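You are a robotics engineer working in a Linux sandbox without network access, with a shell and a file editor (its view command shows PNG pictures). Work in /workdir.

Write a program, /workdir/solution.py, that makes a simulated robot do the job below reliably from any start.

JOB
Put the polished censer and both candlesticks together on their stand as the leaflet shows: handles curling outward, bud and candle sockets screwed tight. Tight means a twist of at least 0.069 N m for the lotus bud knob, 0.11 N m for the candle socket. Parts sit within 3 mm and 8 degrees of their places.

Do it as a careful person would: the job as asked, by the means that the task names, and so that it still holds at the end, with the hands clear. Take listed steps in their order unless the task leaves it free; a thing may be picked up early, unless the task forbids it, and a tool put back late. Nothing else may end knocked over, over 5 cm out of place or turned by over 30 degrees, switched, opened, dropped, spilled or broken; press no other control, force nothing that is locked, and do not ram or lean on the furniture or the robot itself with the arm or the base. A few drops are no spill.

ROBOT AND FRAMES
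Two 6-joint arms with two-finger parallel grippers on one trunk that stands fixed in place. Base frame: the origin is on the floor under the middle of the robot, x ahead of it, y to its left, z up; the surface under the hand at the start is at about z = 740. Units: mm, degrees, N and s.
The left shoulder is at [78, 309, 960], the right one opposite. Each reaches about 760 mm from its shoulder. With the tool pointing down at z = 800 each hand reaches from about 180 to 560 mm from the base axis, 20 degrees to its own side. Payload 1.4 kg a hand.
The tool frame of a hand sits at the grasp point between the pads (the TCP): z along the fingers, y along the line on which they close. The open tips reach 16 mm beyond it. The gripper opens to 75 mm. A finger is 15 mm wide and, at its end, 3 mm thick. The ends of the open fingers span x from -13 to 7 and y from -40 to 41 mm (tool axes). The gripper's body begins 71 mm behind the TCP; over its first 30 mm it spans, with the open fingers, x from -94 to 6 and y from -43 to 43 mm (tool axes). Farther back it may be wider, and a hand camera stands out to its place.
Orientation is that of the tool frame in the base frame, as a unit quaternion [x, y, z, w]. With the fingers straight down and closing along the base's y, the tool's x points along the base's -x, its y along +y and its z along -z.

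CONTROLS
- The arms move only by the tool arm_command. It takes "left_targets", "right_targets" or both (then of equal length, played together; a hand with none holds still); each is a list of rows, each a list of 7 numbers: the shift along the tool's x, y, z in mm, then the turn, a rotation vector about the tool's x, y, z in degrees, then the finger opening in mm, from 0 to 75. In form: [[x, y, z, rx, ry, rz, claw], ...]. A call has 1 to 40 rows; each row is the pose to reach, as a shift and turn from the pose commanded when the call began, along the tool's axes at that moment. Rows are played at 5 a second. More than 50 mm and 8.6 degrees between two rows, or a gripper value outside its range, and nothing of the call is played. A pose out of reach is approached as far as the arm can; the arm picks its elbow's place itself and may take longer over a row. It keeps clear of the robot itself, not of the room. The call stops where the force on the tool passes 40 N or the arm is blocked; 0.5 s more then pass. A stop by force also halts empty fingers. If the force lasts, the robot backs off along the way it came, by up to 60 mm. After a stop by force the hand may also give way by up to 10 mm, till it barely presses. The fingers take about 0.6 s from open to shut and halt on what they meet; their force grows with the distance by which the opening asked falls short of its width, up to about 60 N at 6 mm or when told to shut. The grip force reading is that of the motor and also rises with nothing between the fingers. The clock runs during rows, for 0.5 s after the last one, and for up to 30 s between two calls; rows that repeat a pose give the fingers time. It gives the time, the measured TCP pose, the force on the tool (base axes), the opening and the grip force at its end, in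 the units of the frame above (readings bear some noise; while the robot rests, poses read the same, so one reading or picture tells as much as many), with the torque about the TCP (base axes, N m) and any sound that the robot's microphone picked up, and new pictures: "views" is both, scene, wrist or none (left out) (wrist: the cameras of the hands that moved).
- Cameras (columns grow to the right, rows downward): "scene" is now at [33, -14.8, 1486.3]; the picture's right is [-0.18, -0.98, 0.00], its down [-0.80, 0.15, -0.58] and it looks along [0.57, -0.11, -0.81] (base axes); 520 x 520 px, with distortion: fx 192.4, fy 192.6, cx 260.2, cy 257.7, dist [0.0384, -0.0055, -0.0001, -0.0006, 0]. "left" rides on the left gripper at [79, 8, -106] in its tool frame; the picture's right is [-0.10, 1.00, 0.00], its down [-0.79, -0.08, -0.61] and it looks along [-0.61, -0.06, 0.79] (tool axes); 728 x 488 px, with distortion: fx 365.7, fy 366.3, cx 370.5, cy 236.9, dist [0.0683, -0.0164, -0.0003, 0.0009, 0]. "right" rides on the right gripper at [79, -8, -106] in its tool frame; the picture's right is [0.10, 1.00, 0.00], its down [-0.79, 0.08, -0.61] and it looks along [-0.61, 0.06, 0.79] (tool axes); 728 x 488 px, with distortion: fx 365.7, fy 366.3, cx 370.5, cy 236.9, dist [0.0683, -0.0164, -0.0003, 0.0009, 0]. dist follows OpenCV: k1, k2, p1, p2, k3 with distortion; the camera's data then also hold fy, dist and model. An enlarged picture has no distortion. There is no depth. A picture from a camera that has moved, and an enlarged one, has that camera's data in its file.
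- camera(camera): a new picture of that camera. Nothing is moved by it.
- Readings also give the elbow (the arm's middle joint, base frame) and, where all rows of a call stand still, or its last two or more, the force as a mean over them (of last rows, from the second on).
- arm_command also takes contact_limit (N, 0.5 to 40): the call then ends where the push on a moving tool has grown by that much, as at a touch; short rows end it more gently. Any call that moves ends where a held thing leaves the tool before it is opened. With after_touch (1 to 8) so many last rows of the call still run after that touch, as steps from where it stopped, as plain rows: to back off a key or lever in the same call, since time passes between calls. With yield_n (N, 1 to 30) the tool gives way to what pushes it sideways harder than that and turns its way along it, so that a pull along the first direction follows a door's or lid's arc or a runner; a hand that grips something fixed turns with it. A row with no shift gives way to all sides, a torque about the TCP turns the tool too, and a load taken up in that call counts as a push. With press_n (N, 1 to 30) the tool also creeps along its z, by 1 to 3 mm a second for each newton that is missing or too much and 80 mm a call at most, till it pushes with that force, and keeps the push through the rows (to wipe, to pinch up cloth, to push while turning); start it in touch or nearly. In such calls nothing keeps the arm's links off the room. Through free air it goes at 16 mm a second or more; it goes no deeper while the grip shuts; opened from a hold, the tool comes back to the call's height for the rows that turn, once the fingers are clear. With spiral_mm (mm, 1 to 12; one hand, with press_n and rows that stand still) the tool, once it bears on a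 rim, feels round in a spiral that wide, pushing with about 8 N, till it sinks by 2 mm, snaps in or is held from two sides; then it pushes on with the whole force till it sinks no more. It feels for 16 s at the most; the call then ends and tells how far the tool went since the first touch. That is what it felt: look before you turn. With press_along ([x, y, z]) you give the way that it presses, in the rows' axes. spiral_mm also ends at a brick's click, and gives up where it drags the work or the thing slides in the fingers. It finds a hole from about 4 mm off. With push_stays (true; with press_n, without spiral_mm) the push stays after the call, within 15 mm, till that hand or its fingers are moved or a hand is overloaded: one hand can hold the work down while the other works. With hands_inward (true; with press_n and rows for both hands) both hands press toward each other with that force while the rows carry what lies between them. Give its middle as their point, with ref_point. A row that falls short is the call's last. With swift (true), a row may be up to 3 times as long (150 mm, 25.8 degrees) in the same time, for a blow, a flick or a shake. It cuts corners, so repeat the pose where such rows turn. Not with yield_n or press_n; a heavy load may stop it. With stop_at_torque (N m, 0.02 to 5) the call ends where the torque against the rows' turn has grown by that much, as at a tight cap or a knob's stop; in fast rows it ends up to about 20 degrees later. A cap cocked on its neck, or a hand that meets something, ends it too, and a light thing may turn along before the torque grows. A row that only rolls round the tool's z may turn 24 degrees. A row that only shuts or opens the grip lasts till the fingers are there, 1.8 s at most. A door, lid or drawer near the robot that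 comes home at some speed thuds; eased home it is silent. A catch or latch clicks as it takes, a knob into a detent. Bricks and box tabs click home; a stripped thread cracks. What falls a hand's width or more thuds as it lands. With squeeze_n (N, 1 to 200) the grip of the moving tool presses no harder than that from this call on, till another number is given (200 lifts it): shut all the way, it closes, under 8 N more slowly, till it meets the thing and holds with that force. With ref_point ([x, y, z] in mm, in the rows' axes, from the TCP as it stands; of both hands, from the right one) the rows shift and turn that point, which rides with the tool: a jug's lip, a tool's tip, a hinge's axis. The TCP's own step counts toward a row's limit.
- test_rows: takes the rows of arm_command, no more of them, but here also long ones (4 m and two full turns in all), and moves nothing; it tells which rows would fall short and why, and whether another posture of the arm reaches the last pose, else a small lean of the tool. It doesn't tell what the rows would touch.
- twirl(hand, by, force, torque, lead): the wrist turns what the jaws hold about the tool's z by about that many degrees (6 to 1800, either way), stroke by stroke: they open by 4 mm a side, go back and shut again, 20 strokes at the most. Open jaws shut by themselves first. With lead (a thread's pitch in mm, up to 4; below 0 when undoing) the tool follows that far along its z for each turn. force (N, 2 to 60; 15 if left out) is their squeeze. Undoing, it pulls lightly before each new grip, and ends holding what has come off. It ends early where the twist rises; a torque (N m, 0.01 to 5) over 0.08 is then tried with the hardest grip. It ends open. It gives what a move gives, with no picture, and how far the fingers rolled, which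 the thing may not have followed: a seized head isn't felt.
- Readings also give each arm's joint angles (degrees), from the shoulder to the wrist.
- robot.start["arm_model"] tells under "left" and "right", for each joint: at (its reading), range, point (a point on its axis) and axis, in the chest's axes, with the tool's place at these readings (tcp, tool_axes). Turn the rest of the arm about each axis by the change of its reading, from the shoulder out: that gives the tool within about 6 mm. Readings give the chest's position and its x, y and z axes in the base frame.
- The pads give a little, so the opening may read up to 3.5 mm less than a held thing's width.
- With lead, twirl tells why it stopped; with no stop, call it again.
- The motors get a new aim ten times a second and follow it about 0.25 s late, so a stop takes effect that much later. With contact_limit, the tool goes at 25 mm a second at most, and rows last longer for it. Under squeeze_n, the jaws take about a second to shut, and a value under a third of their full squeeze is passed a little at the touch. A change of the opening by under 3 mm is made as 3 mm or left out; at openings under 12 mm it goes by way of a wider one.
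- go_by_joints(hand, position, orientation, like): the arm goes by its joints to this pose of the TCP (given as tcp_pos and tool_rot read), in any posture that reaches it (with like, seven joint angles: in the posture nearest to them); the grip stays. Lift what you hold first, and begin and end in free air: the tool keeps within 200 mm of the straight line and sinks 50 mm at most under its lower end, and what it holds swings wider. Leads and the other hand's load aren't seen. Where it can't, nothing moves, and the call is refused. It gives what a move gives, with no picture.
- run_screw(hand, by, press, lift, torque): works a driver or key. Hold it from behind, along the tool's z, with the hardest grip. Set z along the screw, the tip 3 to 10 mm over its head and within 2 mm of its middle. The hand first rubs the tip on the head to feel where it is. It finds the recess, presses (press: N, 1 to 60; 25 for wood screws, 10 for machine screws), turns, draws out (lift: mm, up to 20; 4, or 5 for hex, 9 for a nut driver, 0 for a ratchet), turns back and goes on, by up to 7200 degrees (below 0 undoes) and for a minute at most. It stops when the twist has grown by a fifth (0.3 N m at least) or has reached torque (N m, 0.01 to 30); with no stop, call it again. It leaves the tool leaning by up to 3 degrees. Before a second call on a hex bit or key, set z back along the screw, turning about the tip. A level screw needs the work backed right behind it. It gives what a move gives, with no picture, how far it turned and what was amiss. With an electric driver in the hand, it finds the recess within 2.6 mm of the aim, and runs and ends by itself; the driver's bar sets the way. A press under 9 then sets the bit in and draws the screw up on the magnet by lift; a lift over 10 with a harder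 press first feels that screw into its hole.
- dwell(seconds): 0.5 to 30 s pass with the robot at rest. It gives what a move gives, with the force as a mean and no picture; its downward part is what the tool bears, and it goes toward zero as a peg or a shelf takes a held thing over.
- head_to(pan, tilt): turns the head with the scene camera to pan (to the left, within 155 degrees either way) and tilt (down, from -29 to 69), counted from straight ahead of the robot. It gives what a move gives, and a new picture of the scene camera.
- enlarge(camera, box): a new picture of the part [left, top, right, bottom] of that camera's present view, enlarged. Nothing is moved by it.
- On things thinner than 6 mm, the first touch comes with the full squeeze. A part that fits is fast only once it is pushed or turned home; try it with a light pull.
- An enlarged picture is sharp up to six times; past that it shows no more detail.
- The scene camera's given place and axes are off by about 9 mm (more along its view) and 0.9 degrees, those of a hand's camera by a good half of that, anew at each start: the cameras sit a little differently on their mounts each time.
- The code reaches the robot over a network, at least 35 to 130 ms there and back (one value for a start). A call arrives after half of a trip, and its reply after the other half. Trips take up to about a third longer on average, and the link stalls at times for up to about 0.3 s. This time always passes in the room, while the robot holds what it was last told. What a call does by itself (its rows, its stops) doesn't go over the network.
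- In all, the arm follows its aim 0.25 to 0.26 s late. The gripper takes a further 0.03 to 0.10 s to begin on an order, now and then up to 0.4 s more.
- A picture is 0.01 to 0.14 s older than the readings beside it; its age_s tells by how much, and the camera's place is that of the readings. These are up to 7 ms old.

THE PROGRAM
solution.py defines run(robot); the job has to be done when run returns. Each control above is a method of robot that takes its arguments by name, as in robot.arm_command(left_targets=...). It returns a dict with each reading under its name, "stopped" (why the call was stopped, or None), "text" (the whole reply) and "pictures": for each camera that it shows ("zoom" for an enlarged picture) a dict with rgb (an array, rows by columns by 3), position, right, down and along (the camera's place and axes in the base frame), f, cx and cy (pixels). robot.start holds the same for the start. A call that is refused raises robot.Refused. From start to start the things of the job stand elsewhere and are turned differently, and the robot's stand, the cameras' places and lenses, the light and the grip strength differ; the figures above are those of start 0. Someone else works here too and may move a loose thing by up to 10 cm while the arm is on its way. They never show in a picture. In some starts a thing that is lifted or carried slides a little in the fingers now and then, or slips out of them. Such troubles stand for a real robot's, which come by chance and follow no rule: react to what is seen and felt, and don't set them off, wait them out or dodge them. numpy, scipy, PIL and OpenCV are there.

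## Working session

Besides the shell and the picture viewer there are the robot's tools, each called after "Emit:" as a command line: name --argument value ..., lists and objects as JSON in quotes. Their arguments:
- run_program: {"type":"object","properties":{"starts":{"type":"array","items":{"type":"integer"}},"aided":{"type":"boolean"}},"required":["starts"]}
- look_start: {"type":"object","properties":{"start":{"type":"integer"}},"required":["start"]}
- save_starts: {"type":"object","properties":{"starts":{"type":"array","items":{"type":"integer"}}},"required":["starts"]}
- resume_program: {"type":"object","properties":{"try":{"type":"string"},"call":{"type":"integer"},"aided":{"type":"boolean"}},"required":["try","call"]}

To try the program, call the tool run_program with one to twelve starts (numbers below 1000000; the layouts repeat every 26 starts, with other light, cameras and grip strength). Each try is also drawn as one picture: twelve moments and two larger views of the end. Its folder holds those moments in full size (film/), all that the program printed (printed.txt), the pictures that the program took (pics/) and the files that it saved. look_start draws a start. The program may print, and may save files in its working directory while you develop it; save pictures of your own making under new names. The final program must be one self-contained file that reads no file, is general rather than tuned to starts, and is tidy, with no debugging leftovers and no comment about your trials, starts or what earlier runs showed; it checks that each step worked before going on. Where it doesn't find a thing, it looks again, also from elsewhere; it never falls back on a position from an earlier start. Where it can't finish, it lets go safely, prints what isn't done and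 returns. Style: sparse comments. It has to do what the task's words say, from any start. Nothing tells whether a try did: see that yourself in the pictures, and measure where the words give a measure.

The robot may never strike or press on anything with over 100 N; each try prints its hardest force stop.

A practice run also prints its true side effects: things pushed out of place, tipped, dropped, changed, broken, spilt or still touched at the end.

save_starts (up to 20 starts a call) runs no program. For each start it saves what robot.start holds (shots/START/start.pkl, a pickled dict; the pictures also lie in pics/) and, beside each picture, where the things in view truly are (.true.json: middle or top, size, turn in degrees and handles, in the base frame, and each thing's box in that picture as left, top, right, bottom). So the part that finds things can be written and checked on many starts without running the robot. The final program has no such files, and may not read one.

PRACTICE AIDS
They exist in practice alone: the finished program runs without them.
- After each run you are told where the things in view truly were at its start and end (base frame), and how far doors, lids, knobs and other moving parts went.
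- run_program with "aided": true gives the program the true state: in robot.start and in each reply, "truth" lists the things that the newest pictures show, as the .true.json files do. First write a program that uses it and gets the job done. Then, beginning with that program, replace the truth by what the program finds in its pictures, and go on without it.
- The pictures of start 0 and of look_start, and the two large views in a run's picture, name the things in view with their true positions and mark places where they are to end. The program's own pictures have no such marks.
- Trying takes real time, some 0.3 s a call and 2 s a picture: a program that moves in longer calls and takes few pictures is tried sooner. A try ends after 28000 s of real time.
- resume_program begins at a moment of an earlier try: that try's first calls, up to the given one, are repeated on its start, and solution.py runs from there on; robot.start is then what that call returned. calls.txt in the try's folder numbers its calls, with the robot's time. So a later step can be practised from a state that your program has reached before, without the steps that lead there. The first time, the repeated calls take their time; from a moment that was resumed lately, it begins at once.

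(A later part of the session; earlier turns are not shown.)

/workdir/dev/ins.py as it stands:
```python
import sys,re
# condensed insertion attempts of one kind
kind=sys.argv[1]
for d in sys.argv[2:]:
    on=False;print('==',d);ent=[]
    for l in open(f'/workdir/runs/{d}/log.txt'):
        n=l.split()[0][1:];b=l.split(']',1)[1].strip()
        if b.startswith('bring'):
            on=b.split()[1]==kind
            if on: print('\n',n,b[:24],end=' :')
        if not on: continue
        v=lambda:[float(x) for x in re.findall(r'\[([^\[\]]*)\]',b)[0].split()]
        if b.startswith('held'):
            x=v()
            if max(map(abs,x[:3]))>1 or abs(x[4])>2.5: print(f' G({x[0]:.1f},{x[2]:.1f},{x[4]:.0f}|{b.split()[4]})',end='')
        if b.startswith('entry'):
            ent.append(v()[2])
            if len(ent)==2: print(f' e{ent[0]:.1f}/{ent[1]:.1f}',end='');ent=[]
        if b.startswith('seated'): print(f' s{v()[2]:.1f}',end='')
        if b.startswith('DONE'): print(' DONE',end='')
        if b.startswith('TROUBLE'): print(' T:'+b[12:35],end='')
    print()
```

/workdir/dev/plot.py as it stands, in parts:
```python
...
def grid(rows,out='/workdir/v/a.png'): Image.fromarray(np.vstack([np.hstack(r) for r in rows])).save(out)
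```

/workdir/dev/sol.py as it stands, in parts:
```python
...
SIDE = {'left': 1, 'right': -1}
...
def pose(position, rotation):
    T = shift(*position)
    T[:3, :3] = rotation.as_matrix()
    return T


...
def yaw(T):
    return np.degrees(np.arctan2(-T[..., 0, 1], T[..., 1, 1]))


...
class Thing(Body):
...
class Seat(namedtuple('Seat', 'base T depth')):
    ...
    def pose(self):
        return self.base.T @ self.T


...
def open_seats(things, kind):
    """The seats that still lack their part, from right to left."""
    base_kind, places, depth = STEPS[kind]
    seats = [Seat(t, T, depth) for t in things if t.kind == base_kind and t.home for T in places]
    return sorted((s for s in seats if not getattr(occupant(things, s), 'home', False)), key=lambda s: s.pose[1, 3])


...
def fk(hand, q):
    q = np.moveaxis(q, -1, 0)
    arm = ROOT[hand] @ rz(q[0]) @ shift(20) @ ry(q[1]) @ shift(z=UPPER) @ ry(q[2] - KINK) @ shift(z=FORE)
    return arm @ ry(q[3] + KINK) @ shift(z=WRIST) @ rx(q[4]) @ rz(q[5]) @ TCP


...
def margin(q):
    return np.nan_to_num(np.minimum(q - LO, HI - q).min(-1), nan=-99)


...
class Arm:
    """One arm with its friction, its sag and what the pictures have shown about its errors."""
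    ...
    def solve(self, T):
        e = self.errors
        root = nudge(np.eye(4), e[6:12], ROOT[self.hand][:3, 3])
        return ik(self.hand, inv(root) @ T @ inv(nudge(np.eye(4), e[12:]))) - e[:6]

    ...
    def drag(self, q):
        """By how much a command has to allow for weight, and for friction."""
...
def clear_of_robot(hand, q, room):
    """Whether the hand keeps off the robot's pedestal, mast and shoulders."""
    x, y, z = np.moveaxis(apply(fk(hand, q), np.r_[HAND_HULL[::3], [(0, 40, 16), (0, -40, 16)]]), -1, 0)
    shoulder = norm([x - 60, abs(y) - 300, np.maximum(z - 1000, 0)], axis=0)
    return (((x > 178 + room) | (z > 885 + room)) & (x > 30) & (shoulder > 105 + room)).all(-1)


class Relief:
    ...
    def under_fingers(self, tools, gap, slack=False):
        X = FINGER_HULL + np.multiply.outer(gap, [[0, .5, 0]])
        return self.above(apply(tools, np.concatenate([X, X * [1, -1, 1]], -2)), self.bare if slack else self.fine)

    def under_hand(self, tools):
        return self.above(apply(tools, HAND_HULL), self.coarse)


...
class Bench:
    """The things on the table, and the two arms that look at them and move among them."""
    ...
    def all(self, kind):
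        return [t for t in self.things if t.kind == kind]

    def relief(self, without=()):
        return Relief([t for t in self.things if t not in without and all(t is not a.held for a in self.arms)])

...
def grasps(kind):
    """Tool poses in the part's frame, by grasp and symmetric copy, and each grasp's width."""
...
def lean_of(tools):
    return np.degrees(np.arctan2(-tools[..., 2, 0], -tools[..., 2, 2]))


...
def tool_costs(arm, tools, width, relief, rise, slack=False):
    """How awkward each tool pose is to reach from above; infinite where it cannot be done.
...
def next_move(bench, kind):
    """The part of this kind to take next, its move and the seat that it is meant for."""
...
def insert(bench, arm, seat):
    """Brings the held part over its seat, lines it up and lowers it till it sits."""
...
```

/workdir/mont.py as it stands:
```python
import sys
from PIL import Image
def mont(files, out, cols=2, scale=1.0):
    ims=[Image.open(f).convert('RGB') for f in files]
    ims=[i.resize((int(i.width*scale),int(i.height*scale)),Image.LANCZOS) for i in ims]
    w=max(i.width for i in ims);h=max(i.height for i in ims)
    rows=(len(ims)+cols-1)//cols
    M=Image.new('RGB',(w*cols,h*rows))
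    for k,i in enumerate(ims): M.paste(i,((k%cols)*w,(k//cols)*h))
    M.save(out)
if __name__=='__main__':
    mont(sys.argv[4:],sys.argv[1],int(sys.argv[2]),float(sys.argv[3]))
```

```bash
cd /workdir && cat dev/dbg.py; cat > dev/st.py <<'E'
import sys;sys.path.insert(0,'/workdir/dev')
from sol import *
import sol,pickle,time
np.set_printoptions(precision=2,suppress=True,linewidth=200)
sol.note=lambda *a:None
def load(path):
    d=pickle.load(open(path,'rb'));b=Bench.__new__(Bench);vars(b).update(d['bench']);b.robot=None
    b.things=[Thing(k,T) for k,T,_,_ in d['things']]
    for t,(_,_,i,x) in zip(b.things,d['things']): t.base=None if i is None else b.things[i];vars(t).update(x)
    b.arms=[]
    for x in d['arms']:
        a=Arm.__new__(Arm);vars(a).update(x);a.held=None if a.held is None else b.things[a.held];b.arms.append(a)
    return b
E
cat > dev/t_cliff.py <<'E'
from st import *
B=load(sys.argv[1])
print(B.all('stand')[0].centre,yaw(B.all('stand')[0].T))
G,w=grasps('handle');relief=B.relief()
t,m,seat=next_move(B,'handle');print(m.arm.hand,m.cost,lean_of(m.tool),yaw(m.tool),m.places is not None)
for seat in open_seats(B.things,'handle'):
  for arm in B.arms:
    print(arm.hand,seat.pose[:3,3])
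    T=seat.pose@G[:,0];c=tool_costs(arm,T,6,relief,37);cs=tool_costs(arm,T,6,relief,37,True);q=arm.solve(T)
    for i in range(len(T)):
        if margin(q[i])>0: print('  ',round(lean_of(G[i,0])),round(yaw(G[i,0])),f'{c[i]:.1f} {cs[i]:.1f} fing {relief.under_fingers(T[i],6):.1f} {relief.under_fingers(T[i],20):.1f} {relief.under_fingers(T[i],20,True):.1f} hand {relief.under_hand(T[i]):.0f} marg {margin(q[i]):.0f}',q[i].round(),clear_of_robot(arm.hand,q[i],10))
E
OPENBLAS_NUM_THREADS=1 python dev/t_cliff.py runs/034_start11/state_bud.pkl | head -80; sed -n '250,258p' runs/034_start11/log.txt | cut -c1-160
```

```text
import pickle,time,numpy as np,cv2
from PIL import Image
np.set_printoptions(precision=2,suppress=True,linewidth=170)
def overlay(S,view,bodies,others=(),scale=1):
    im=cv2.resize(view.rgb,None,fx=scale,fy=scale,interpolation=cv2.INTER_CUBIC)
    for b in bodies:
        l=S['outline'](view,b,[*bodies,*others],3000)
        for p,s in zip(l.u,l.rim): cv2.circle(im,tuple(int(v) for v in np.round(((p+.5)*scale-.5)*16)),9,(255,0,255) if s else (0,255,255),-1,cv2.LINE_AA,4)
    return im
def tile(ims,out='/workdir/v/a.png',cols=3,scale=1):
    ims=[cv2.resize(i,None,fx=scale,fy=scale,interpolation=cv2.INTER_AREA) for i in ims]
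    h=max(i.shape[0] for i in ims);w=max(i.shape[1] for i in ims);M=np.zeros((h*((len(ims)+cols-1)//cols),w*cols,3),np.uint8)
    for k,i in enumerate(ims): M[k//cols*h:k//cols*h+i.shape[0],k%cols*w:k%cols*w+i.shape[1]]=i
    Image.fromarray(M).save(out)
def kind_of(t): return {'knob':'bud'}.get(t['name'].split()[-1],t['name'].split()[-1])
[410.21  20.19 752.51] 71.28352109449413
left 1.1133293101578885 15.000000000000014 -0.0 False
left [396.32 -21.41 815.37]
   -10 0 inf inf fing 10.0 15.2 20.6 hand 61 marg 4 [-51.  62.  41.  84. -10.  61.] True
   -5 0 inf inf fing 10.0 14.3 19.7 hand 56 marg 9 [-50.  58.  49.  79.  -6.  63.] True
   0 0 3.2 3.2 fing 10.0 15.2 21.7 hand 58 marg 14 [-48.  54.  55.  74.  -1.  65.] True
   5 0 1.1 1.1 fing 10.0 17.1 25.4 hand 62 marg 19 [-46.  51.  60.  69.   3.  66.] True
   10 0 0.5 0.5 fing 6.6 16.9 25.1 hand 35 marg 22 [-45.  48.  65.  66.   8.  68.] True
   15 0 0.5 0.5 fing 2.1 13.3 21.2 hand 26 marg 26 [-43.  45.  69.  62.  13.  69.] True
   20 0 inf 0.6 fing 1.3 8.4 15.7 hand 23 marg 29 [-41.  44.  72.  59.  17.  70.] True
   25 0 inf 1.0 fing 0.4 3.7 11.0 hand 20 marg 32 [-39.  42.  76.  56.  22.  72.] True
   30 0 inf 1.7 fing -3.9 2.5 6.1 hand 16 marg 35 [-37.  41.  79.  53.  27.  73.] True
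   35 0 inf inf fing -10.7 0.3 4.6 hand 11 marg 38 [-36.  40.  82.  50.  32.  74.] True
   40 0 inf inf fing -17.2 -5.0 0.0 hand 9 marg 40 [-34.  39.  84.  48.  37.  75.] True
   45 0 inf inf fing -21.5 -9.9 -1.8 hand 9 marg 42 [-32.  39.  86.  45.  42.  76.] True
   50 0 inf inf fing -26.6 -15.6 -3.8 hand 12 marg 40 [-30.  39.  88.  43.  48.  77.] True
   -35 180 inf inf fing -43.4 -31.9 -14.6 hand 10 marg 22 [-27.  43.  89.  46.  33. -96.] True
   -30 180 inf inf fing -39.9 -28.3 -12.2 hand 14 marg 21 [-28.  42.  87.  48.  28. -97.] True
   -25 180 inf inf fing -36.4 -24.9 -10.2 hand 16 marg 20 [-30.  41.  86.  50.  23. -98.] True
   -20 180 inf inf fing -32.7 -21.2 -7.9 hand 14 marg 18 [ -32.   41.   84.   53.   18. -100.] True
   -15 180 inf inf fing -29.8 -17.6 -5.6 hand 19 marg 17 [ -33.   41.   82.   56.   13. -101.] True
   -10 180 inf inf fing -24.0 -14.2 -2.5 hand 23 marg 15 [ -35.   42.   79.   59.    8. -103.] True
   -5 180 inf inf fing -19.0 -7.5 0.3 hand 27 marg 14 [ -37.   43.   76.   62.    3. -104.] True
   0 180 inf inf fing -16.3 -3.1 3.9 hand 30 marg 12 [ -39.   44.   73.   65.   -1. -106.] True
   5 180 inf inf fing -8.1 1.5 7.2 hand 34 marg 10 [ -41.   46.   69.   69.   -6. -108.] True
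   10 180 inf 2.7 fing -1.1 7.7 12.6 hand 39 marg 8 [ -42.   48.   64.   74.  -11. -110.] True
   15 180 inf inf fing 5.0 9.6 19.0 hand 42 marg 6 [ -44.   51.   59.   78.  -15. -112.] True
   20 180 inf inf fing 6.5 16.1 26.1 hand 52 marg 4 [ -46.   54.   54.   84.  -19. -114.] True
right [396.32 -21.41 815.37]
   -10 180 inf inf fing -24.0 -14.2 -2.5 hand 23 marg 6 [ 46.  61.  43.  82.   3. -22.] True
   -5 180 inf inf fing -19.0 -7.5 0.3 hand 27 marg 15 [ 45.  54.  55.  73.   1. -23.] True
   0 180 inf inf fing -16.3 -3.1 3.9 hand 30 marg 24 [ 44.  48.  65.  64.  -1. -23.] True
   5 180 inf inf fing -8.1 1.5 7.2 hand 34 marg 31 [ 44.  43.  73.  57.  -3. -24.] True
   10 180 inf 0.1 fing -1.1 7.7 12.6 hand 39 marg 39 [ 43.  38.  81.  49.  -6. -25.] True
   15 180 0.1 0.1 fing 5.0 9.6 19.0 hand 42 marg 46 [ 42.  34.  88.  42.  -8. -25.] True
   20 180 0.2 0.2 fing 6.5 16.1 26.1 hand 52 marg 53 [ 41.  30.  95.  35. -11. -26.] True
   25 180 0.3 0.3 fing 10.0 22.6 29.0 hand 55 marg 60 [ 40.  27. 101.  28. -13. -26.] True
   30 180 0.5 0.5 fing 10.0 21.5 28.0 hand 65 marg 67 [ 38.  24. 107.  21. -16. -26.] True
   35 180 0.8 0.8 fing 10.0 22.3 28.8 hand 72 marg 63 [ 37.  21. 112.  13. -19. -26.] True
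   40 180 1.1 1.1 fing 10.0 23.1 29.6 hand 100 marg 57 [ 36.  19. 118.   5. -22. -25.] True
   45 180 1.5 1.5 fing 9.9 24.0 30.5 hand 108 marg 52 [ 35.  18. 123.  -3. -25. -24.] True
   50 180 2.0 2.0 fing 9.9 26.6 73.1 hand 98 marg 47 [ 33.  17. 128. -11. -28. -23.] True
left [425.93  61.88 815.11]
   -35 0 3.5 3.5 fing 9.9 17.1 23.1 hand 91 marg 32 [-15.  45.  85.  56.  33. -81.] True
   -30 0 2.9 2.9 fing 9.9 16.1 22.0 hand 86 marg 32 [-17.  43.  86.  56.  29. -83.] True
   -25 0 2.4 2.4 fing 9.9 15.0 20.8 hand 76 marg 32 [-18.  42.  85.  56.  24. -85.] True
   -20 0 1.9 1.9 fing 10.0 14.3 19.9 hand 71 marg 31 [-20.  40.  85.  57.  19. -87.] True
   -15 0 1.6 1.6 fing 10.0 16.1 22.6 hand 64 marg 29 [-22.  40.  84.  58.  14. -89.] True
   -10 0 1.3 1.3 fing 10.0 15.2 21.8 hand 61 marg 27 [-24.  39.  84.  59.   9. -91.] True
   -5 0 1.0 1.0 fing 10.0 14.3 20.9 hand 56 marg 25 [-26.  39.  82.  60.   4. -93.] True
   0 0 0.9 0.9 fing 10.0 13.4 27.9 hand 58 marg 23 [-28.  39.  81.  62.  -1. -95.] True
   5 0 0.8 0.8 fing 10.0 13.2 27.6 hand 62 marg 21 [-30.  40.  79.  64.  -6. -97.] True
   10 0 0.9 0.9 fing 6.4 14.3 27.2 hand 40 marg 19 [-32.  41.  77.  66. -11. -99.] True
   15 0 1.1 1.1 fing 5.5 9.5 20.9 hand 26 marg 17 [ -34.   42.   75.   69.  -16. -101.] True
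   20 0 inf 2.0 fing 0.9 4.8 15.4 hand 23 marg 14 [ -36.   44.   72.   72.  -21. -104.] True
   25 0 inf 3.7 fing 0.0 3.8 10.3 hand 20 marg 12 [ -37.   46.   69.   75.  -25. -106.] True
   30 0 inf inf fing -3.2 1.9 5.2 hand 16 marg 9 [ -39.   48.   66.   79.  -30. -109.] True
   35 0 inf inf fing -12.7 -1.9 3.5 hand 12 marg 5 [ -41.   51.   62.   83.  -34. -112.] True
   -30 180 inf inf fing -41.2 -31.3 -12.4 hand 14 marg 3 [-47.  61.  51.  85. -28.  62.] True
   -25 180 inf inf fing -37.8 -11.3 -10.4 hand 16 marg 8 [-46.  58.  56.  80. -24.  64.] True
   -20 180 inf inf fing -34.1 -19.2 -8.1 hand 14 marg 11 [-45.  54.  60.  77. -19.  67.] True
   -15 180 inf inf fing -26.7 -15.1 -5.4 hand 19 marg 15 [-43.  51.  64.  73. -15.  69.] True
   -10 180 inf inf fing -24.0 -11.2 -3.6 hand 23 marg 17 [-42.  48.  67.  71. -11.  71.] True
   -5 180 inf inf fing -20.4 -3.9 1.7 hand 27 marg 20 [-40.  46.  70.  68.  -6.  73.] True
   0 180 inf inf fing -13.1 -0.4 3.6 hand 30 marg 22 [-38.  44.  73.  66.  -1.  75.] True
   5 180 inf inf fing -8.7 1.5 6.1 hand 34 marg 24 [-36.  42.  75.  64.   4.  76.] True
   10 180 inf 0.5 fing 0.1 3.3 12.3 hand 38 marg 26 [-34.  41.  77.  62.   8.  78.] True
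   15 180 0.6 0.6 fing 4.7 9.6 18.7 hand 44 marg 27 [-32.  40.  79.  61.  13.  80.] True
   20 180 0.8 0.8 fing 6.4 11.3 26.0 hand 52 marg 28 [-30.  39.  80.  60.  18.  82.] True
   25 180 1.0 1.0 fing 10.0 18.7 30.2 hand 55 marg 29 [-28.  39.  82.  59.  23.  84.] True
   30 180 1.3 1.3 fing 10.0 19.6 36.3 hand 68 marg 30 [-26.  38.  83.  58.  29.  86.] True
   35 180 1.7 1.7 fing 10.0 20.5 42.3 hand 72 marg 30 [-24.  39.  83.  57.  34.  88.] True
   40 180 2.1 2.1 fing 9.9 21.3 73.0 hand 89 marg 28 [-22.  39.  84.  57.  39.  90.] True
   45 180 2.7 2.7 fing 9.9 22.2 73.1 hand 96 marg 26 [-20.  40.  84.  58.  44.  92.] True
   50 180 3.3 3.3 fing 9.9 23.1 73.1 hand 84 marg 23 [-19.  42.  84.  59.  49.  95.] True
right [425.93  61.88 815.11]
   10 0 inf inf fing 6.4 14.3 27.2 hand 40 marg 20 [ 47.  62.  38.  68.  -5. -20.] True
   15 0 1.2 1.2 fing 5.5 9.5 20.9 hand 26 marg 32 [ 46.  54.  53.  56.  -7. -21.] True
   20 0 inf 0.3 fing 0.9 4.8 15.4 hand 23 marg 42 [ 46.  48.  65.  46.  -9. -21.] True
   25 0 inf 0.5 fing 0.0 3.8 10.3 hand 20 marg 51 [ 45.  43.  74.  37. -11. -21.] True
[556 960s c101] bring handle left 1.11 [503.42 325.59 778.42] False
[559 971s c102] look left True d [ 1.3 -0.6  0.8 -0.6  0.1  0.3] bloc0.78/1.0 stan0.72/0.7 hand0.55/0.8 hand0.64/1.0 stem0.70/1.0 dish0.70/0.7 plin0.56/0.5
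[561 973s c102] look left True d [ 0.2 -0.1  0.2 -0.1  0.  -0.1] bloc0.74/1.0 stan0.76/0.7 hand0.53/0.7 hand0.57/0.8 dish0.72/0.7
[569 982s c103] look left True d [-0.5 -0.6 -0.4  0.1  0.1 -0.1] bloc0.71/1.0 stan0.79/0.6 hand0.55/0.8 hand0.65/0.8 dish0.71/0.6
[570 984s c103] picked handle [-4.78 -1.09 -8.14 -0.6  -0.04 -1.26] 5.20 6
[572 986s c103] look left True d [ 0.7  0.5  0.1 -0.1  0.  -0.1] bloc0.74/1.0 stan0.75/0.8 hand0.57/0.8 dish0.71/0.7 plin0.59/0.6
[572 986s c103] held handle 0.71/0.7 seen 140 gap 5.2 d [ 1.59 -0.17 -0.09  0.42  1.97 -0.13]
[572 986s c103] TROUBLE the handle cannot be put there as it is held [([517.0, 376.0, 779.0], -36.0, 0), ([480.0, 330.0, 797.0], -34.0, 2)]
[576 991s c103] look left True d [-0.1 -0.1 -0.2  0.   0.  -0. ] bloc0.74/1.0 stan0.75/0.7 hand0.58/0.7 sock0.38/0.9 stem0.77/1.0 dish0.71/0.7 plin0.61/0.5 bowl
```

```bash
cd /workdir; cat > dev/t_pl.py <<'E'
from st import *
def plays(d):
    f=open(f'/workdir/runs/{d}/plays.pkl','rb');out=[]
    while True:
        try: out.append(pickle.load(f))
        except Exception: return out
if __name__=='__main__':
  for p in plays(sys.argv[1]):
    if int(sys.argv[2])<=p['n']<=int(sys.argv[3]):
        print(p['n'],p['by'][:2],len(p['aims']),'dq',p['q']-p['q0'],'aim-q',p['aims'][-1]-p['q'],'tcp',fk(p['hand'],p['q'])[:3,3].round(1),'F',p['force'])
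E
OPENBLAS_NUM_THREADS=1 python dev/t_pl.py 034_start11 557 571; grep -h "picked" runs/034_start*/log.txt runs/033_start*/log.txt | sed 's/.*picked//' | tr -d '[]' | awk '{ if ($2*$2+$3*$3>9 || $4*$4>6) print $1,$2,$3,$4,$6 }'; grep -h "picked" runs/034_start*/log.txt runs/033_start*/log.txt | wc -l
```

```text
557 ['follow', 'swing'] 23 dq [-106.01  -47.04   54.99   -8.37  -10.79  -80.6 ] aim-q [-0.52 -0.82  1.04 -0.93 -0.53 -0.62] tcp [ 178.1 -519.9  977.7] F [3.2, -3.0, 1.8]
558 ['follow', 'swing'] 19 dq [-57.83  38.64 -19.89 -23.2    8.22  39.  ] aim-q [-0.42  0.47 -1.93 -0.37  0.46  0.32] tcp [478.5 336.1 826.2] F [-6.0, -0.3, 1.4]
560 ['follow', 'slide'] 8 dq [ 0.01  3.63  4.56 -8.2  -0.41  1.5 ] aim-q [-0.69  0.54 -0.39 -0.39 -0.98  0.08] tcp [476.1 338.1 782.8] F [-0.3, -0.7, 2.1]
562 ['line_up', 'grip'] 3 dq [-0.13 -0.03  0.5  -1.69 -0.29 -0.  ] aim-q [-0.22 -0.17 -0.58  0.13 -0.47  0.  ] tcp [480.2 338.3 781.2] F [2.2, 0.9, 1.7]
563 ['line_up', 'grip'] 3 dq [ 0.1  -0.03  0.31 -0.47 -0.14 -1.49] aim-q [-0.1  -0.16 -0.4   0.05 -0.34 -0.52] tcp [479.5 338.6 780.3] F [1.3, -0.1, 0.8]
564 ['line_up', 'grip'] 3 dq [-0.06  0.03  0.28 -0.58 -0.17  0.1 ] aim-q [-0.27 -0.23 -0.37  0.28 -0.17 -0.1 ] tcp [480.1 338.8 779. ] F [1.3, 1.0, 1.0]
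565 ['line_up', 'grip'] 3 dq [-0.04  0.05  0.02  0.04  0.08  0.1 ] aim-q [-0.23 -0.24 -0.11 -0.08 -0.06 -0.1 ] tcp [479.7 338.3 778.6] F [1.0, 0.2, 1.7]
566 ['line_up', 'grip'] 3 dq [ 0.06 -0.03  0.18 -0.    0.31  0.1 ] aim-q [-0.06 -0.16 -0.27 -0.04  0.15 -0.1 ] tcp [478.7 337.8 778.1] F [1.6, 0.2, 1.9]
567 ['line_up', 'grip'] 3 dq [ 0.06 -0.01  0.12 -0.28  0.42 -0.01] aim-q [-0.06 -0.18 -0.2   0.05 -0.1   0.01] tcp [479.2 337.  777.7] F [0.1, -1.1, 1.3]
568 ['follow', 'lower'] 5 dq [ 0.03 -0.17  0.39 -0.22 -0.01  0.  ] aim-q [-0.03 -2.46 -0.48  0.18  0.03 -0.  ] tcp [478.1 337.2 777.4] F [6.3, -0.5, -1.5]
570 ['rest', 'fingers'] 4 dq [-0.01 -0.09  0.28 -0.33 -0.1   0.1 ] aim-q [ 0.01 -0.1  -0.36  0.28  0.11 -0.1 ] tcp [478.  337.5 777. ] F [2.4, -1.2, 4.1]
571 ['follow', 'slide'] 5 dq [-0.01 -2.11 -1.33  5.07  0.01  0.19] aim-q [ 0.01 -2.79 -1.57  0.75  0.01 -0.2 ] tcp [471.4 337.  796.5] F [0.9, -0.6, -4.3]
stand -4.48 -1.66 1.5 -9.39
bowl 4.98 0.17 2.29 -0.87
bowl 3.8 -0.05 2.39 -0.42
handle -4.78 -1.09 -8.14 -0.04
handle -3.56 -0.08 -7.73 -0.23
handle -4.37 1.22 -8.18 0.31
handle -0.86 -0.45 -4.32 0.04
handle -1.2 0.25 -4.7 1.02
handle -1.84 -0.35 -3.28 0.12
foot -0.1 -0.63 -2.89 0.32
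handle -1.26 -0.12 -3.84 0.84
bowl 3.39 0.08 2.36 -0.15
plinth -0.73 1.21 -3.34 0.57
101
```

```bash
cd /workdir && cat > dev/t_drift.py <<'E'
from t_pl import *
import matplotlib;matplotlib.use('Agg');import matplotlib.pyplot as plt
runs=sys.argv[1:]
fig,ax=plt.subplots(len(runs),2,figsize=(16,3*len(runs)),squeeze=False)
for r,d in enumerate(runs):
  P=plays(d)
  for c,hand in enumerate(SIDE):
    a=Arm.__new__(Arm);a.hand=hand;rows=[]
    for p in P:
        if p['hand']!=hand or p['by'][1] not in('swing','slide'): continue
        a.held=Thing(p['held'],np.eye(4)) if p['held'] else None;a.grip=p['grip']
        sag,fr=a.drag(p['q']);A=p['aims']
        k=min(5,len(A));way=np.sign(A[-1]-A[-k]);ok=abs(A[-1]-A[-k])>1.5
        rows.append((p['n'],*np.where(ok,A[-1]-p['q']-sag-way*fr,np.nan)))
    R=np.array(rows)
    for j,nm in enumerate('az sh el wp wy roll'.split()): ax[r,c].plot(R[:,0],R[:,j+1],'.',label=nm,ms=5)
    ax[r,c].set_title(d+' '+hand);ax[r,c].set_ylim(-3,3);ax[r,c].grid()
ax[0,0].legend(ncol=6);plt.tight_layout();plt.savefig('/workdir/v/a.png',dpi=80)
E
OPENBLAS_NUM_THREADS=1 python dev/t_drift.py 034_start11 034_start14 034_start3 034_start9 2>&1 | tail -3
```

```text
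    import matplotlib;matplotlib.use('Agg');import matplotlib.pyplot as plt
    ^^^^^^^^^^^^^^^^^
ModuleNotFoundError: No module named 'matplotlib'
```

```bash
cd /workdir && cat > dev/t_drift.py <<'E'
from t_pl import *
for d in sys.argv[1:]:
  P=plays(d)
  for c,hand in enumerate(SIDE):
    a=Arm.__new__(Arm);a.hand=hand;rows=[]
    for p in P:
        if p['hand']!=hand or p['by'][1] not in('swing','slide'): continue
        a.held=Thing(p['held'],np.eye(4)) if p['held'] else None;a.grip=p['grip']
        sag,fr=a.drag(p['q']);A=p['aims']
        k=min(5,len(A));way=np.sign(A[-1]-A[-k]);ok=abs(A[-1]-A[-k])>1.5
        rows.append((p['n'],*np.where(ok,A[-1]-p['q']-sag-way*fr,np.nan)))
    R=np.array(rows);print(d,hand)
    for part in np.array_split(R,max(1,len(R)//22)): print('   ',int(part[0,0]),np.nanmedian(part[:,1:],0))
E
OPENBLAS_NUM_THREADS=1 python dev/t_drift.py 034_start11 034_start14 034_start3 034_start9 2>&1 | grep -v Warn | tail -60
```

```text
  for part in np.array_split(R,max(1,len(R)//22)): print('   ',int(part[0,0]),np.nanmedian(part[:,1:],0))
034_start11 left
    1 [ 0.02 -0.71 -0.88  0.19  0.07 -0.1 ]
    649 [-0.02 -0.72 -1.01  0.33  0.14 -0.39]
    947 [-0.31 -0.63 -1.31  0.3  -0.41 -0.37]
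    1133 [-0.11  0.13 -0.49  0.21 -0.04 -0.08]
    1210 [-0.04  0.1  -0.12  0.2   0.02  0.04]
034_start11 right
    3 [-0.07 -0.04 -0.04 -0.05  0.08 -0.02]
    172 [-0.19 -0.12  0.23 -0.     nan  0.07]
    311 [-0.12 -0.05 -0.19  0.03   nan  0.04]
    437 [ 0.05 -0.04  0.07 -0.02 -0.02  0.05]
034_start14 left
    1 [ 0.15 -0.09  0.06  0.01 -0.08 -0.06]
    497 [-0.18 -0.85 -0.14 -0.87  0.57 -0.17]
    866 [-0.07 -0.71  0.11  0.26  0.05  0.06]
    955 [-0.17 -0.65 -0.17  0.46  0.    0.01]
034_start14 right
    3 [ 0.05 -0.02 -0.1   0.14  0.13 -0.05]
    180 [-0.13  0.   -0.12  0.11 -0.16  0.01]
    441 [-0.07  0.18 -0.13 -0.05 -0.05 -0.  ]
034_start3 left
    1 [-0.06  0.05 -0.05  0.07  0.03 -0.05]
    113 [ 0.16  0.09 -0.57  0.22 -0.33 -0.1 ]
    279 [  nan  0.22 -0.39  0.1    nan  0.  ]
    516 [ 0.13  0.18 -0.36  0.13   nan  0.05]
    653 [ 0.14  0.02 -0.18  0.01   nan -0.3 ]
    801 [ 0.22  0.06 -0.26 -0.04  0.11 -0.09]
034_start3 right
    3 [-0.14 -0.12 -0.01  0.05  0.   -0.06]
    668 [-0.21 -0.15 -0.09  0.19  0.01 -0.1 ]
034_start9 left
    1 [ 0.1  -0.2   0.38 -0.02  0.06 -0.04]
    204 [ 0.15 -0.2   0.2  -0.09  0.02   nan]
    436 [ 0.18 -0.22  0.19 -0.2    nan   nan]
    583 [ 0.31  0.22 -0.02 -0.22  0.03  0.09]
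    732 [ 0.07  0.1  -0.17  0.04  0.15 -0.01]
    892 [ 0.1   0.07 -0.   -0.09  0.06 -0.4 ]
    1228 [ 0.09  0.12  0.16 -0.13   nan  0.26]
034_start9 right
    3 [ 0.1  -0.02 -0.07  0.03 -0.02 -0.08]
    175 [-0.22 -0.06 -0.27  0.5  -0.12 -0.07]
    968 [ 0.15 -0.05 -0.21  0.2    nan  0.07]
```

```bash
cd /workdir && cat > dev/t_drift2.py <<'E'
from t_pl import *
d,hand,lo,hi=sys.argv[1:]
a=Arm.__new__(Arm);a.hand=hand
for p in plays(d):
    if p['hand']!=hand or p['by'][1] not in('swing','slide') or not int(lo)<=p['n']<=int(hi): continue
    a.held=Thing(p['held'],np.eye(4)) if p['held'] else None;a.grip=p['grip']
    sag,fr=a.drag(p['q']);A=p['aims'];k=min(5,len(A));way=np.sign(A[-1]-A[-k]);ok=abs(A[-1]-A[-k])>1
    print(p['n'],p['by'][1],len(A),p['q'].round(),np.where(ok,A[-1]-p['q']-sag-way*fr,np.nan).round(1))
E
OPENBLAS_NUM_THREADS=1 python dev/t_drift2.py 034_start11 left 0 575;OPENBLAS_NUM_THREADS=1 python dev/t_drift2.py 034_start14 left 370 640 | cut -c1-110
```

```text
1 swing 13 [ 62.   0. 105.  70.  -0.   0.] [-0.1 -0.1  nan  nan  nan -0.1]
14 swing 18 [-34.   4. 110.  66.   1.  -0.] [-0. nan nan nan nan nan]
17 swing 9 [-24.  18. 100.  59.   3.  36.] [ 0.2 -0.2 -0.3  0.2  nan  0.2]
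19 swing 14 [-40.  17. 103.  56.  -7. -34.] [ 0.2  nan  nan  nan  0.1 -0.1]
21 swing 9 [-29.  21. 101.  39.  -1.   3.] [ 0.  -0.2  nan -0.6 -0.1  0.3]
23 swing 19 [ 62.  -0. 106.  70.  -0.  -0.] [ 0.   0.   nan -0.2  nan  nan]
83 swing 21 [-34.  48.  79.  47.  -7. -29.] [1.  0.5 nan 0.9 nan 0.3]
85 slide 4 [-33.  50.  79.  45.  -6. -28.] [nan nan nan nan nan nan]
106 slide 5 [-36.  41.  91.  37. -14. -29.] [ nan  0.1 -2.   0.7  nan  nan]
108 swing 9 [-32.  34. 104.  25.  -6.  -8.] [ 0.3 -0.4 -1.9  0.5  0.1 -0.4]
110 slide 5 [-32.  37. 104.  22.  -6.  -9.] [ nan -0.6  nan  0.2  nan  nan]
114 slide 4 [-32.  34. 105.  23.  -6.  -9.] [nan 0.2 nan 0.6 nan nan]
115 swing 21 [ 62.   1. 106.  70.  -1.   1.] [-0.  -0.7  nan -0.3  nan -0.7]
558 swing 19 [ 4. 39. 86. 47.  8. 40.] [-0.1 -0.8 -1.1  0.3 -0.2 -0.3]
560 slide 8 [ 4. 43. 91. 39.  7. 41.] [ nan -0.7 -1.   0.2  nan  nan]
571 slide 5 [ 4. 41. 91. 40.  7. 40.] [ nan -1.1 -0.8  0.2  nan  nan]
574 slide 5 [ 4. 39. 90. 46.  8. 40.] [ nan -1.  -0.9  0.3  nan  nan]
575 swing 5 [ 5. 38. 94. 39.  8. 42.] [ nan -0.8 -0.9  0.1  nan -0.5]
374 swing 17 [ 2. 34. 95. 37.  2. -3.] [ 0.1 -0.2 -0.3  0.3  nan  nan]
376 slide 9 [ 3. 39. 99. 30.  2. -1.] [ nan -0.7  nan  0.1  nan  nan]
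382 slide 5 [ 3. 37. 97. 34.  2. -1.] [ nan -0.5 -0.3  0.4  nan  nan]
384 swing 25 [-28.  44.  68.  64.  24.  62.] [ 0.1 -0.7  0.1 -0.2  nan -0.4]
386 slide 6 [-28.  43.  72.  59.  24.  63.] [ nan  nan -0.2  0.1  nan  nan]
399 slide 4 [-28.  43.  75.  56.  25.  62.] [ nan  nan  0.3 -0.9  nan  nan]
402 slide 7 [-28.  42.  71.  61.  24.  63.] [ nan  nan -0.5  0.3  nan  nan]
403 slide 5 [-28.  43.  73.  58.  24.  63.] [ nan  nan -0.7  0.4  nan  nan]
420 slide 5 [-28.  44.  75.  55.  24.  60.] [ nan  nan  0.1 -0.5  nan  nan]
425 slide 8 [-27.  42.  67.  66.  24.  60.] [nan nan 0.1 0.  nan nan]
427 swing 28 [ 62.   0. 105.  70.  -0.  -0.] [ 0.2 -0.4  0.   nan  0.2  0. ]
495 swing 16 [10. 45. 76. 57.  4.  7.] [ 0.2 -0.8  1.9 -0.1  nan  nan]
497 slide 9 [10. 48. 81. 48.  4.  7.] [ nan  nan  0.5 -0.   nan  nan]
503 slide 5 [10. 46. 79. 52.  4.  7.] [ nan -0.4 -0.4  0.5  nan  nan]
505 swing 18 [-2. 45. 80. 61.  1. 85.] [-0.2 -1.7  nan  nan  nan -0.1]
507 slide 8 [-6. 47. 81. 59. -8. 82.] [ 0.1  1.1  nan -1.7  0.6 -0. ]
552 slide 3 [-5. 47. 81. 59. -7. 82.] [nan nan 0.3 nan nan nan]
553 slide 5 [-6. 47. 81. 59. -8. 82.] [ nan  nan  nan -1.6  nan  nan]
580 slide 3 [-5. 46. 81. 59. -7. 82.] [ nan  nan -0.3  nan  nan  nan]
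581 slide 5 [-5. 46. 81. 59. -8. 82.] [ nan  nan  nan -1.5  nan  nan]
631 slide 3 [-5. 47. 81. 60. -7. 82.] [nan nan nan nan nan nan]
632 slide 5 [-5. 47. 81. 60. -7. 82.] [ nan  nan  nan -2.2  nan  nan]
```

```bash
cd /workdir && OPENBLAS_NUM_THREADS=1 python dev/t_pl.py 034_start11 83 114 | cut -c1-200; sed -n '36,48p' runs/034_start11/log.txt | cut -c1-170; python mont.py v/m.jpg 2 1 runs/034_start11/o0084.jpg runs/034_start11/o0103.jpg
```

```text
83 ['follow', 'swing'] 21 dq [-95.79  48.12 -26.48 -23.01  -6.54 -28.51] aim-q [ 0.61  1.83 -1.43  0.26 -0.95 -0.31] tcp [417.7  58.4 791. ] F [-0.1, 0.6, 3.2]
85 ['follow', 'slide'] 4 dq [ 0.41  1.55 -0.09 -1.82  0.7   0.4 ] aim-q [ 0.94  1.26 -1.29 -0.02  0.2   0.57] tcp [421.3  57.6 779.7] F [-3.8, 1.4, 2.3]
87 ['line_up', 'grip'] 3 dq [ 0.12 -0.11  1.18 -1.21  0.09  0.  ] aim-q [ 0.65 -0.1  -1.27  0.52 -0.36 -0.  ] tcp [420.2  59.1 775.8] F [2.9, -1.8, -0.8]
88 ['line_up', 'grip'] 3 dq [-0.01 -0.29  0.62 -0.69 -0.1   0.  ] aim-q [ 0.66  0.08 -0.71 -0.02 -0.26 -0.  ] tcp [420.3  59.3 775.4] F [4.4, -3.7, 2.9]
89 ['line_up', 'grip'] 3 dq [ 0.04 -0.37  0.68 -0.69  0.09  0.  ] aim-q [ 0.62  0.16 -0.77  0.02 -0.34 -0.  ] tcp [420.2  59.4 775.4] F [4.3, -3.2, 3.6]
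90 ['line_up', 'grip'] 3 dq [-0.05 -0.35  0.61 -0.61  0.02 -0.01] aim-q [ 0.67  0.14 -0.7  -0.07 -0.35  0.01] tcp [419.9  59.1 775.5] F [5.6, -4.3, 2.1]
91 ['line_up', 'grip'] 3 dq [ 0.21 -0.4   0.76 -0.83  0.2  -0.1 ] aim-q [ 0.47  0.19 -0.85  0.11 -0.55  0.1 ] tcp [420.5  59.8 775.4] F [1.4, -1.0, 2.7]
92 ['line_up', 'grip'] 3 dq [-0.43 -0.19  0.31 -0.65 -1.39  0.  ] aim-q [ 0.43 -0.02 -0.4  -0.03 -0.37 -0.  ] tcp [422.1  59.7 775.5] F [4.6, -3.0, 2.1]
93 ['line_up', 'grip'] 3 dq [-0.36 -0.29  0.59 -0.62 -0.82  0.  ] aim-q [ 0.36  0.08 -0.68  0.26 -0.65 -0.  ] tcp [421.8  59.5 775.3] F [3.6, -1.8, 1.4]
94 ['line_up', 'grip'] 3 dq [-0.26 -0.49  0.92 -0.98 -0.58 -0.  ] aim-q [ 0.26  0.28 -1.01  0.61 -1.    0.  ] tcp [421.6  59.3 775.3] F [4.4, -1.9, 2.8]
95 ['line_up', 'grip'] 3 dq [-0.18 -0.48  0.93 -0.99 -0.55  0.01] aim-q [ 0.18  0.27 -1.02  0.61 -1.11 -0.01] tcp [421.6  59.6 775.2] F [4.4, -1.4, 3.2]
96 ['line_up', 'grip'] 3 dq [-0.24 -0.42  0.76 -0.83 -0.59 -0.01] aim-q [ 0.24  0.22 -0.85  0.42 -0.99  0.01] tcp [421.6  59.5 775.4] F [3.2, -0.7, 3.4]
97 ['line_up', 'grip'] 3 dq [-0.4  -0.35  0.58 -0.64 -1.   -0.  ] aim-q [ 0.4   0.14 -0.67  0.23 -0.59  0.  ] tcp [421.7  59.3 775.8] F [5.0, -2.5, 2.3]
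98 ['line_up', 'grip'] 3 dq [-0.49 -0.42  0.73 -0.77 -1.1   0.  ] aim-q [ 0.49  0.22 -0.81  0.35 -0.51 -0.  ] tcp [421.4  58.9 776.3] F [2.0, -2.2, 2.9]
99 ['line_up', 'grip'] 3 dq [-0.34 -0.51  0.89 -0.91 -0.99 -0.  ] aim-q [ 0.34  0.3  -0.98  0.43 -0.79  0.  ] tcp [421.4  59.3 776.8] F [2.3, -2.0, 1.9]
100 ['line_up', 'grip'] 3 dq [-0.35 -0.54  1.03 -1.16 -0.72  0.01] aim-q [ 0.35  0.33 -1.12  0.57 -0.93 -0.01] tcp [421.1  58.9 777. ] F [3.2, -2.6, 2.6]
101 ['follow', 'lower'] 5 dq [-0.06 -0.04  0.25 -0.27  0.13 -0.01] aim-q [ 0.06  1.57 -0.34  0.22 -0.15  0.01] tcp [420.4  58.4 776.3] F [0.6, 2.0, 5.6]
102 ['lower', 'grip'] 2 dq [ 0.01 -0.02  0.05 -0.05 -0.01  0.01] aim-q [ 0.05  1.75 -0.38  0.27 -0.15  0.01] tcp [420.4  58.5 776.3] F [2.4, 0.4, 5.8]
103 ['lower', 'grip'] 2 dq [-0.02  0.01  0.   -0.    0.01 -0.  ] aim-q [ 0.06  1.9  -0.38  0.27 -0.15  0.01] tcp [420.3  58.4 776.2] F [1.8, 0.7, 7.5]
105 ['rest', 'fingers'] 4 dq [ 0.05 -0.29  0.44 -0.36 -0.38 -0.51] aim-q [-0.05  0.09 -0.52  0.31  0.35  0.51] tcp [420.8  59.4 776.7] F [4.8, -2.4, 2.6]
106 ['follow', 'slide'] 5 dq [ 0.04 -3.27 -0.04  4.34  0.08  0.01] aim-q [ 0.22 -3.51 -3.92  0.02  0.7  -0.15] tcp [414.1  64.4 799.4] F [0.9, 0.3, -9.7]
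108 ['follow', 'swing'] 9 dq [  4.52  -6.34  13.18 -12.5    7.29  20.9 ] aim-q [ 0.64 -0.37 -2.08 -1.77  2.09 -0.23] tcp [411.6  98.  792.7] F [-1.0, -1.6, -3.0]
110 ['follow', 'slide'] 5 dq [ 0.1   2.4  -0.02 -3.42  0.2  -0.7 ] aim-q [ 0.64 -0.53 -2.25 -2.23  1.91 -1.17] tcp [417.7  93.8 778.2] F [-2.8, 0.6, -2.8]
111 ['follow', 'lower'] 5 dq [-0.33 -0.06  0.45 -0.58  0.01 -0.  ] aim-q [ 0.33 -0.82 -1.43 -1.03  1.22 -0.49] tcp [416.1  91.9 777.1] F [1.7, -0.4, -3.0]
112 ['rest', 'release'] 2 dq [-0.02  0.03  0.62 -0.7  -0.13 -0.09] aim-q [ 0.02 -0.21 -0.7   0.62  0.12  0.09] tcp [415.   92.8 774.8] F [2.7, -1.4, -0.4]
113 ['rest', 'fingers'] 4 dq [-0.02 -0.09  0.41 -0.16  0.1   0.  ] aim-q [ 0.02 -0.09 -0.49  0.08 -0.12 -0.  ] tcp [413.2  93.4 773.9] F [4.8, -1.9, 2.8]
114 ['follow', 'slide'] 4 dq [-0.   -2.84 -0.04  3.24  0.   -0.  ] aim-q [ 0.19 -1.34 -1.91  1.17  0.05  0.18] tcp [409.3  95.8 791.4] F [1.8, -0.6, -2.5]
[107 178s c54] look left True d [-0.4  0.1  0.  -0.   0.1  0.1] sock0.67/1.0 dish0.70/0.6
[107 178s c54] held stand 0.59/0.7 seen 3167 gap 51.3 d [ 2.14  0.15  3.44  0.17 11.76 -0.78]
[109 182s c55] look left True d [-0.  -0.2 -0.5  0.2  0.1 -0.4] dish0.64/0.8 dish0.70/0.5 plin0.69/0.6
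[111 185s c55] set down [-5.69 -2.29 -1.8   0.21  0.47 -0.63] 0 0.13 [420.  20. 740.]
[114 189s c56] bring plinth right 0.35 [308.15  37.66 751.09] False
[117 201s c56] look right True d [ 2.4 -0.2 -1.  -0.2 -0.1 -0.5] stan0.29/0.0 dish0.75/0.8 foot0.57/0.8 plin0.69/0.5
[119 202s c56] look right True d [ 0.4 -0.4  0.1 -0.1 -0.  -0. ] stan0.34/0.2 foot0.49/0.7 plin0.69/0.7
[123 207s c56] look right True d [ 0.3 -0.2  0.  -0.1  0.1  0.1] stan0.41/0.1 foot0.50/0.7 plin0.71/0.7
[124 208s c56] picked plinth [ 0.55  0.16  1.66 -0.06  0.25 -0.27] 47.60 48
[126 210s c56] look right True d [-0.1 -0.5 -0.5 -0.2  0.2  0.3] bloc0.63/0.0 stan0.70/0.6 dish0.72/0.7
[126 210s c56] held plinth 0.67/0.7 seen 1703 gap 47.6 d [-0.16 -0.01 -0.52  0.25 -0.5  -0.02]
[128 213s c57] look right True d [-0.4  1.5 -0.5  0.3 -0.2  0. ] stan0.81/0.6 stem0.77/1.0 bud0.66/1.0 dish0.66/0.7 foot0.55/0.8
[128 213s c57] held plinth 0.62/0.6 seen 1704 gap 47.6 d [ 0.03 -0.03 -0.03  0.06  0.09 -0.04]Traceback (most recent call last):
  File "/workdir/mont.py", line 12, in <module>
    mont(sys.argv[4:],sys.argv[1],int(sys.argv[2]),float(sys.argv[3]))
    ~~~~^^^^^^^^^^^^^^^^^^^^^^^^^^^^^^^^^^^^^^^^^^^^^^^^^^^^^^^^^^^^^^
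  File "/workdir/mont.py", line 4, in mont
    ims=[Image.open(f).convert('RGB') for f in files]
         ~~~~~~~~~~^^^
    fp = builtins.open(filename, "rb")
FileNotFoundError: [Errno 2] No such file or directory: 'runs/034_start11/o0103.jpg'
```

```bash
cd /workdir && for k in bud socket; do python dev/ins.py $k 034_start9 034_start3 034_start14 034_start11 033_start9 033_start12 033_start14; done 2>&1 | grep -v '^$' | cut -c1-220; for k in plinth bowl lid foot stem dish; do echo "#$k"; python dev/ins.py $k 034_start9 034_start3 034_start14 034_start11 | grep " e"; done | cut -c1-200
```

```text
== 034_start9
 151 bring bud left 17.90 [55 :
 173 bring bud right 11.24 [2 : G(-3.7,1.0,10|130)
 192 bring bud left 0.10 [296 : G(1.8,-1.3,10|158) e-4.3/-4.0 DONE
== 034_start3
 209 bring bud left 12.19 [ 4 : G(-0.3,-3.4,-9|140) T:bud cannot be set down 
 241 bring bud right 11.69 [3 : G(-0.3,-1.3,-4|156)
 265 bring bud left 0.14 [358 : G(-1.3,-0.1,-2|143) e-3.7/-3.4 DONE
== 034_start14
 177 bring bud right 11.60 [  : T:bud is not where it was
 191 bring bud right 11.58 [  :
 209 bring bud right 0.19 [ 3 : T:bud has left the finger
 235 bring bud right 0.48 [ 4 : G(0.2,-1.5,4|167) e0.9/1.6 G(1.1,-1.1,2|170) e-4.0/-2.7 DONE
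== 034_start11
 272 bring bud right 18.80 [5 : G(1.0,-2.1,1|209)
 295 bring bud right 11.56 [  : G(3.9,-2.9,8|150)
 319 bring bud right 0.18 [ 3 : G(2.2,-3.5,8|160) e1.6/2.5 e1.8/2.6 e1.8/2.7 e1.6/2.7 e2.2/2.9 T:bud does not go in [([4
 422 bring bud right 0.74 [50 : e-3.8/-3.4 DONE
== 033_start9
 171 bring bud left 16.53 [55 :
 195 bring bud right 10.98 [2 :
 217 bring bud left 0.13 [ 29 : G(0.2,-0.8,3|149) e-3.9/-3.5 T:bud is not where it was T:ud is within reach T:ud is within reach T:ud is within reach T:ud is within reach T:ud is within reach
== 033_start12
 233 bring bud right 13.19 [  :
 254 bring bud left 0.60 [ 32 : e-3.1/-3.3 DONE
== 033_start14
 214 bring bud right 16.43 [  :
 233 bring bud right 10.86 [  : T:bud is not where it was
 247 bring bud right 10.89 [  : T:bud is not where it was
 259 bring bud right 10.86 [  : T:bud is not where it was
 271 bring bud right 10.89 [  : T:bud is not where it was
 295 bring bud right 10.87 [  : T:bud is not where it was
 309 bring bud right 10.84 [  : T:bud is not where it was
== 034_start9
 1065 bring socket left 16.10  : G(-1.5,-0.3,0|487)
 1086 bring socket right 10.39 :
 1111 bring socket right 0.11  : e-3.8/-3.1 DONE
 1218 bring socket left 16.99  :
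 1238 bring socket left 10.33  :
 1258 bring socket left 0.10 [ : e0.1/0.4 e-0.1/0.2 e-0.7/-0.2 e-4.9/-4.7 DONE
== 034_start3
 888 bring socket right 13.06 : G(-2.0,2.7,-5|227)
 909 bring socket right 0.27  : e-4.2/-3.9 DONE
 980 bring socket left 16.44  : G(-1.0,-0.9,-0|215)
 1003 bring socket right 11.60 :
 1023 bring socket left 0.11 [ : e-4.8/-4.7 DONE
== 034_start14
== 034_start11
== 033_start9
== 033_start12
== 033_start14
#plinth
 32 bring plinth left 0.75 [ : G(-1.2,-0.1,-1|1734) e-4.5/-4.4 s-0.9 DONE
 96 bring plinth left 0.59 [ : e-4.0/-3.5 s-1.0 DONE
 32 bring plinth left 0.48 [ : G(-0.7,3.8,-3|1989) e-2.7/-2.2 s-0.7 DONE
 114 bring plinth right 0.35  : e-3.8/-3.0 s-1.1 DONE
#bowl
 59 bring bowl right 0.41 [  : G(-1.6,0.2,0|1841) e-4.7/-3.6 s-0.2 DONE
 133 bring bowl right 2.45 [  : G(-1.6,-0.4,-1|1715) e-3.6/-2.7 s-0.9 DONE
 98 bring bowl right 0.16 [  : G(-2.7,-0.9,-1|1859) e-0.1/0.3 e-5.9/-5.3 s0.2 DONE
 188 bring bowl right 2.42 [  : G(-2.1,0.0,0|1868) e-5.3/-4.8 s-0.7 DONE
#lid
 108 bring lid right 0.58 [ 4 : e-4.2/-3.5 s0.5 DONE
 167 bring lid left 0.03 [354 : e-4.1/-3.5 s0.2 DONE
 151 bring lid right 0.05 [33 : e-4.0/-3.1 s-0.8 DONE
 225 bring lid right 0.04 [ 3 : e-5.8/-5.6 s-0.3 DONE
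#foot
 793 bring foot right 0.11 [  : e-3.0/-2.4 s0.3 DONE
 834 bring foot left 0.13 [28 : G(-0.3,-1.3,-0|769) e-3.1/-2.5 s0.7 DONE
 600 bring foot left 0.69 [55 : e-4.3/-3.7 s-0.3 DONE
 674 bring foot left 0.21 [35 : e-3.1/-3.0 s0.6 DONE
#stem
 881 bring stem left 0.53 [38 : e-6.0/-5.6 s-0.8 DONE
 909 bring stem right 3.41 [  : e-6.5/-7.2 s-0.9 DONE
 718 bring stem left 0.03 [35 : e-4.3/-4.0 s-0.1 DONE
 746 bring stem left 1.15 [ 3 : e-4.5/-4.1 s0.6 DONE
#dish
 967 bring dish left 0.25 [39 : e-7.5/-7.3 s-0.6 DONE
 1019 bring dish right 2.46 [  : e-5.2/-5.6 s-0.9 DONE
 800 bring dish right 0.08 [  : e-5.8/-5.3 s-0.1 DONE
 851 bring dish left 2.64 [65 : G(-1.0,-1.0,-0|1240) e-3.4/-3.4 s0.2 DONE
```

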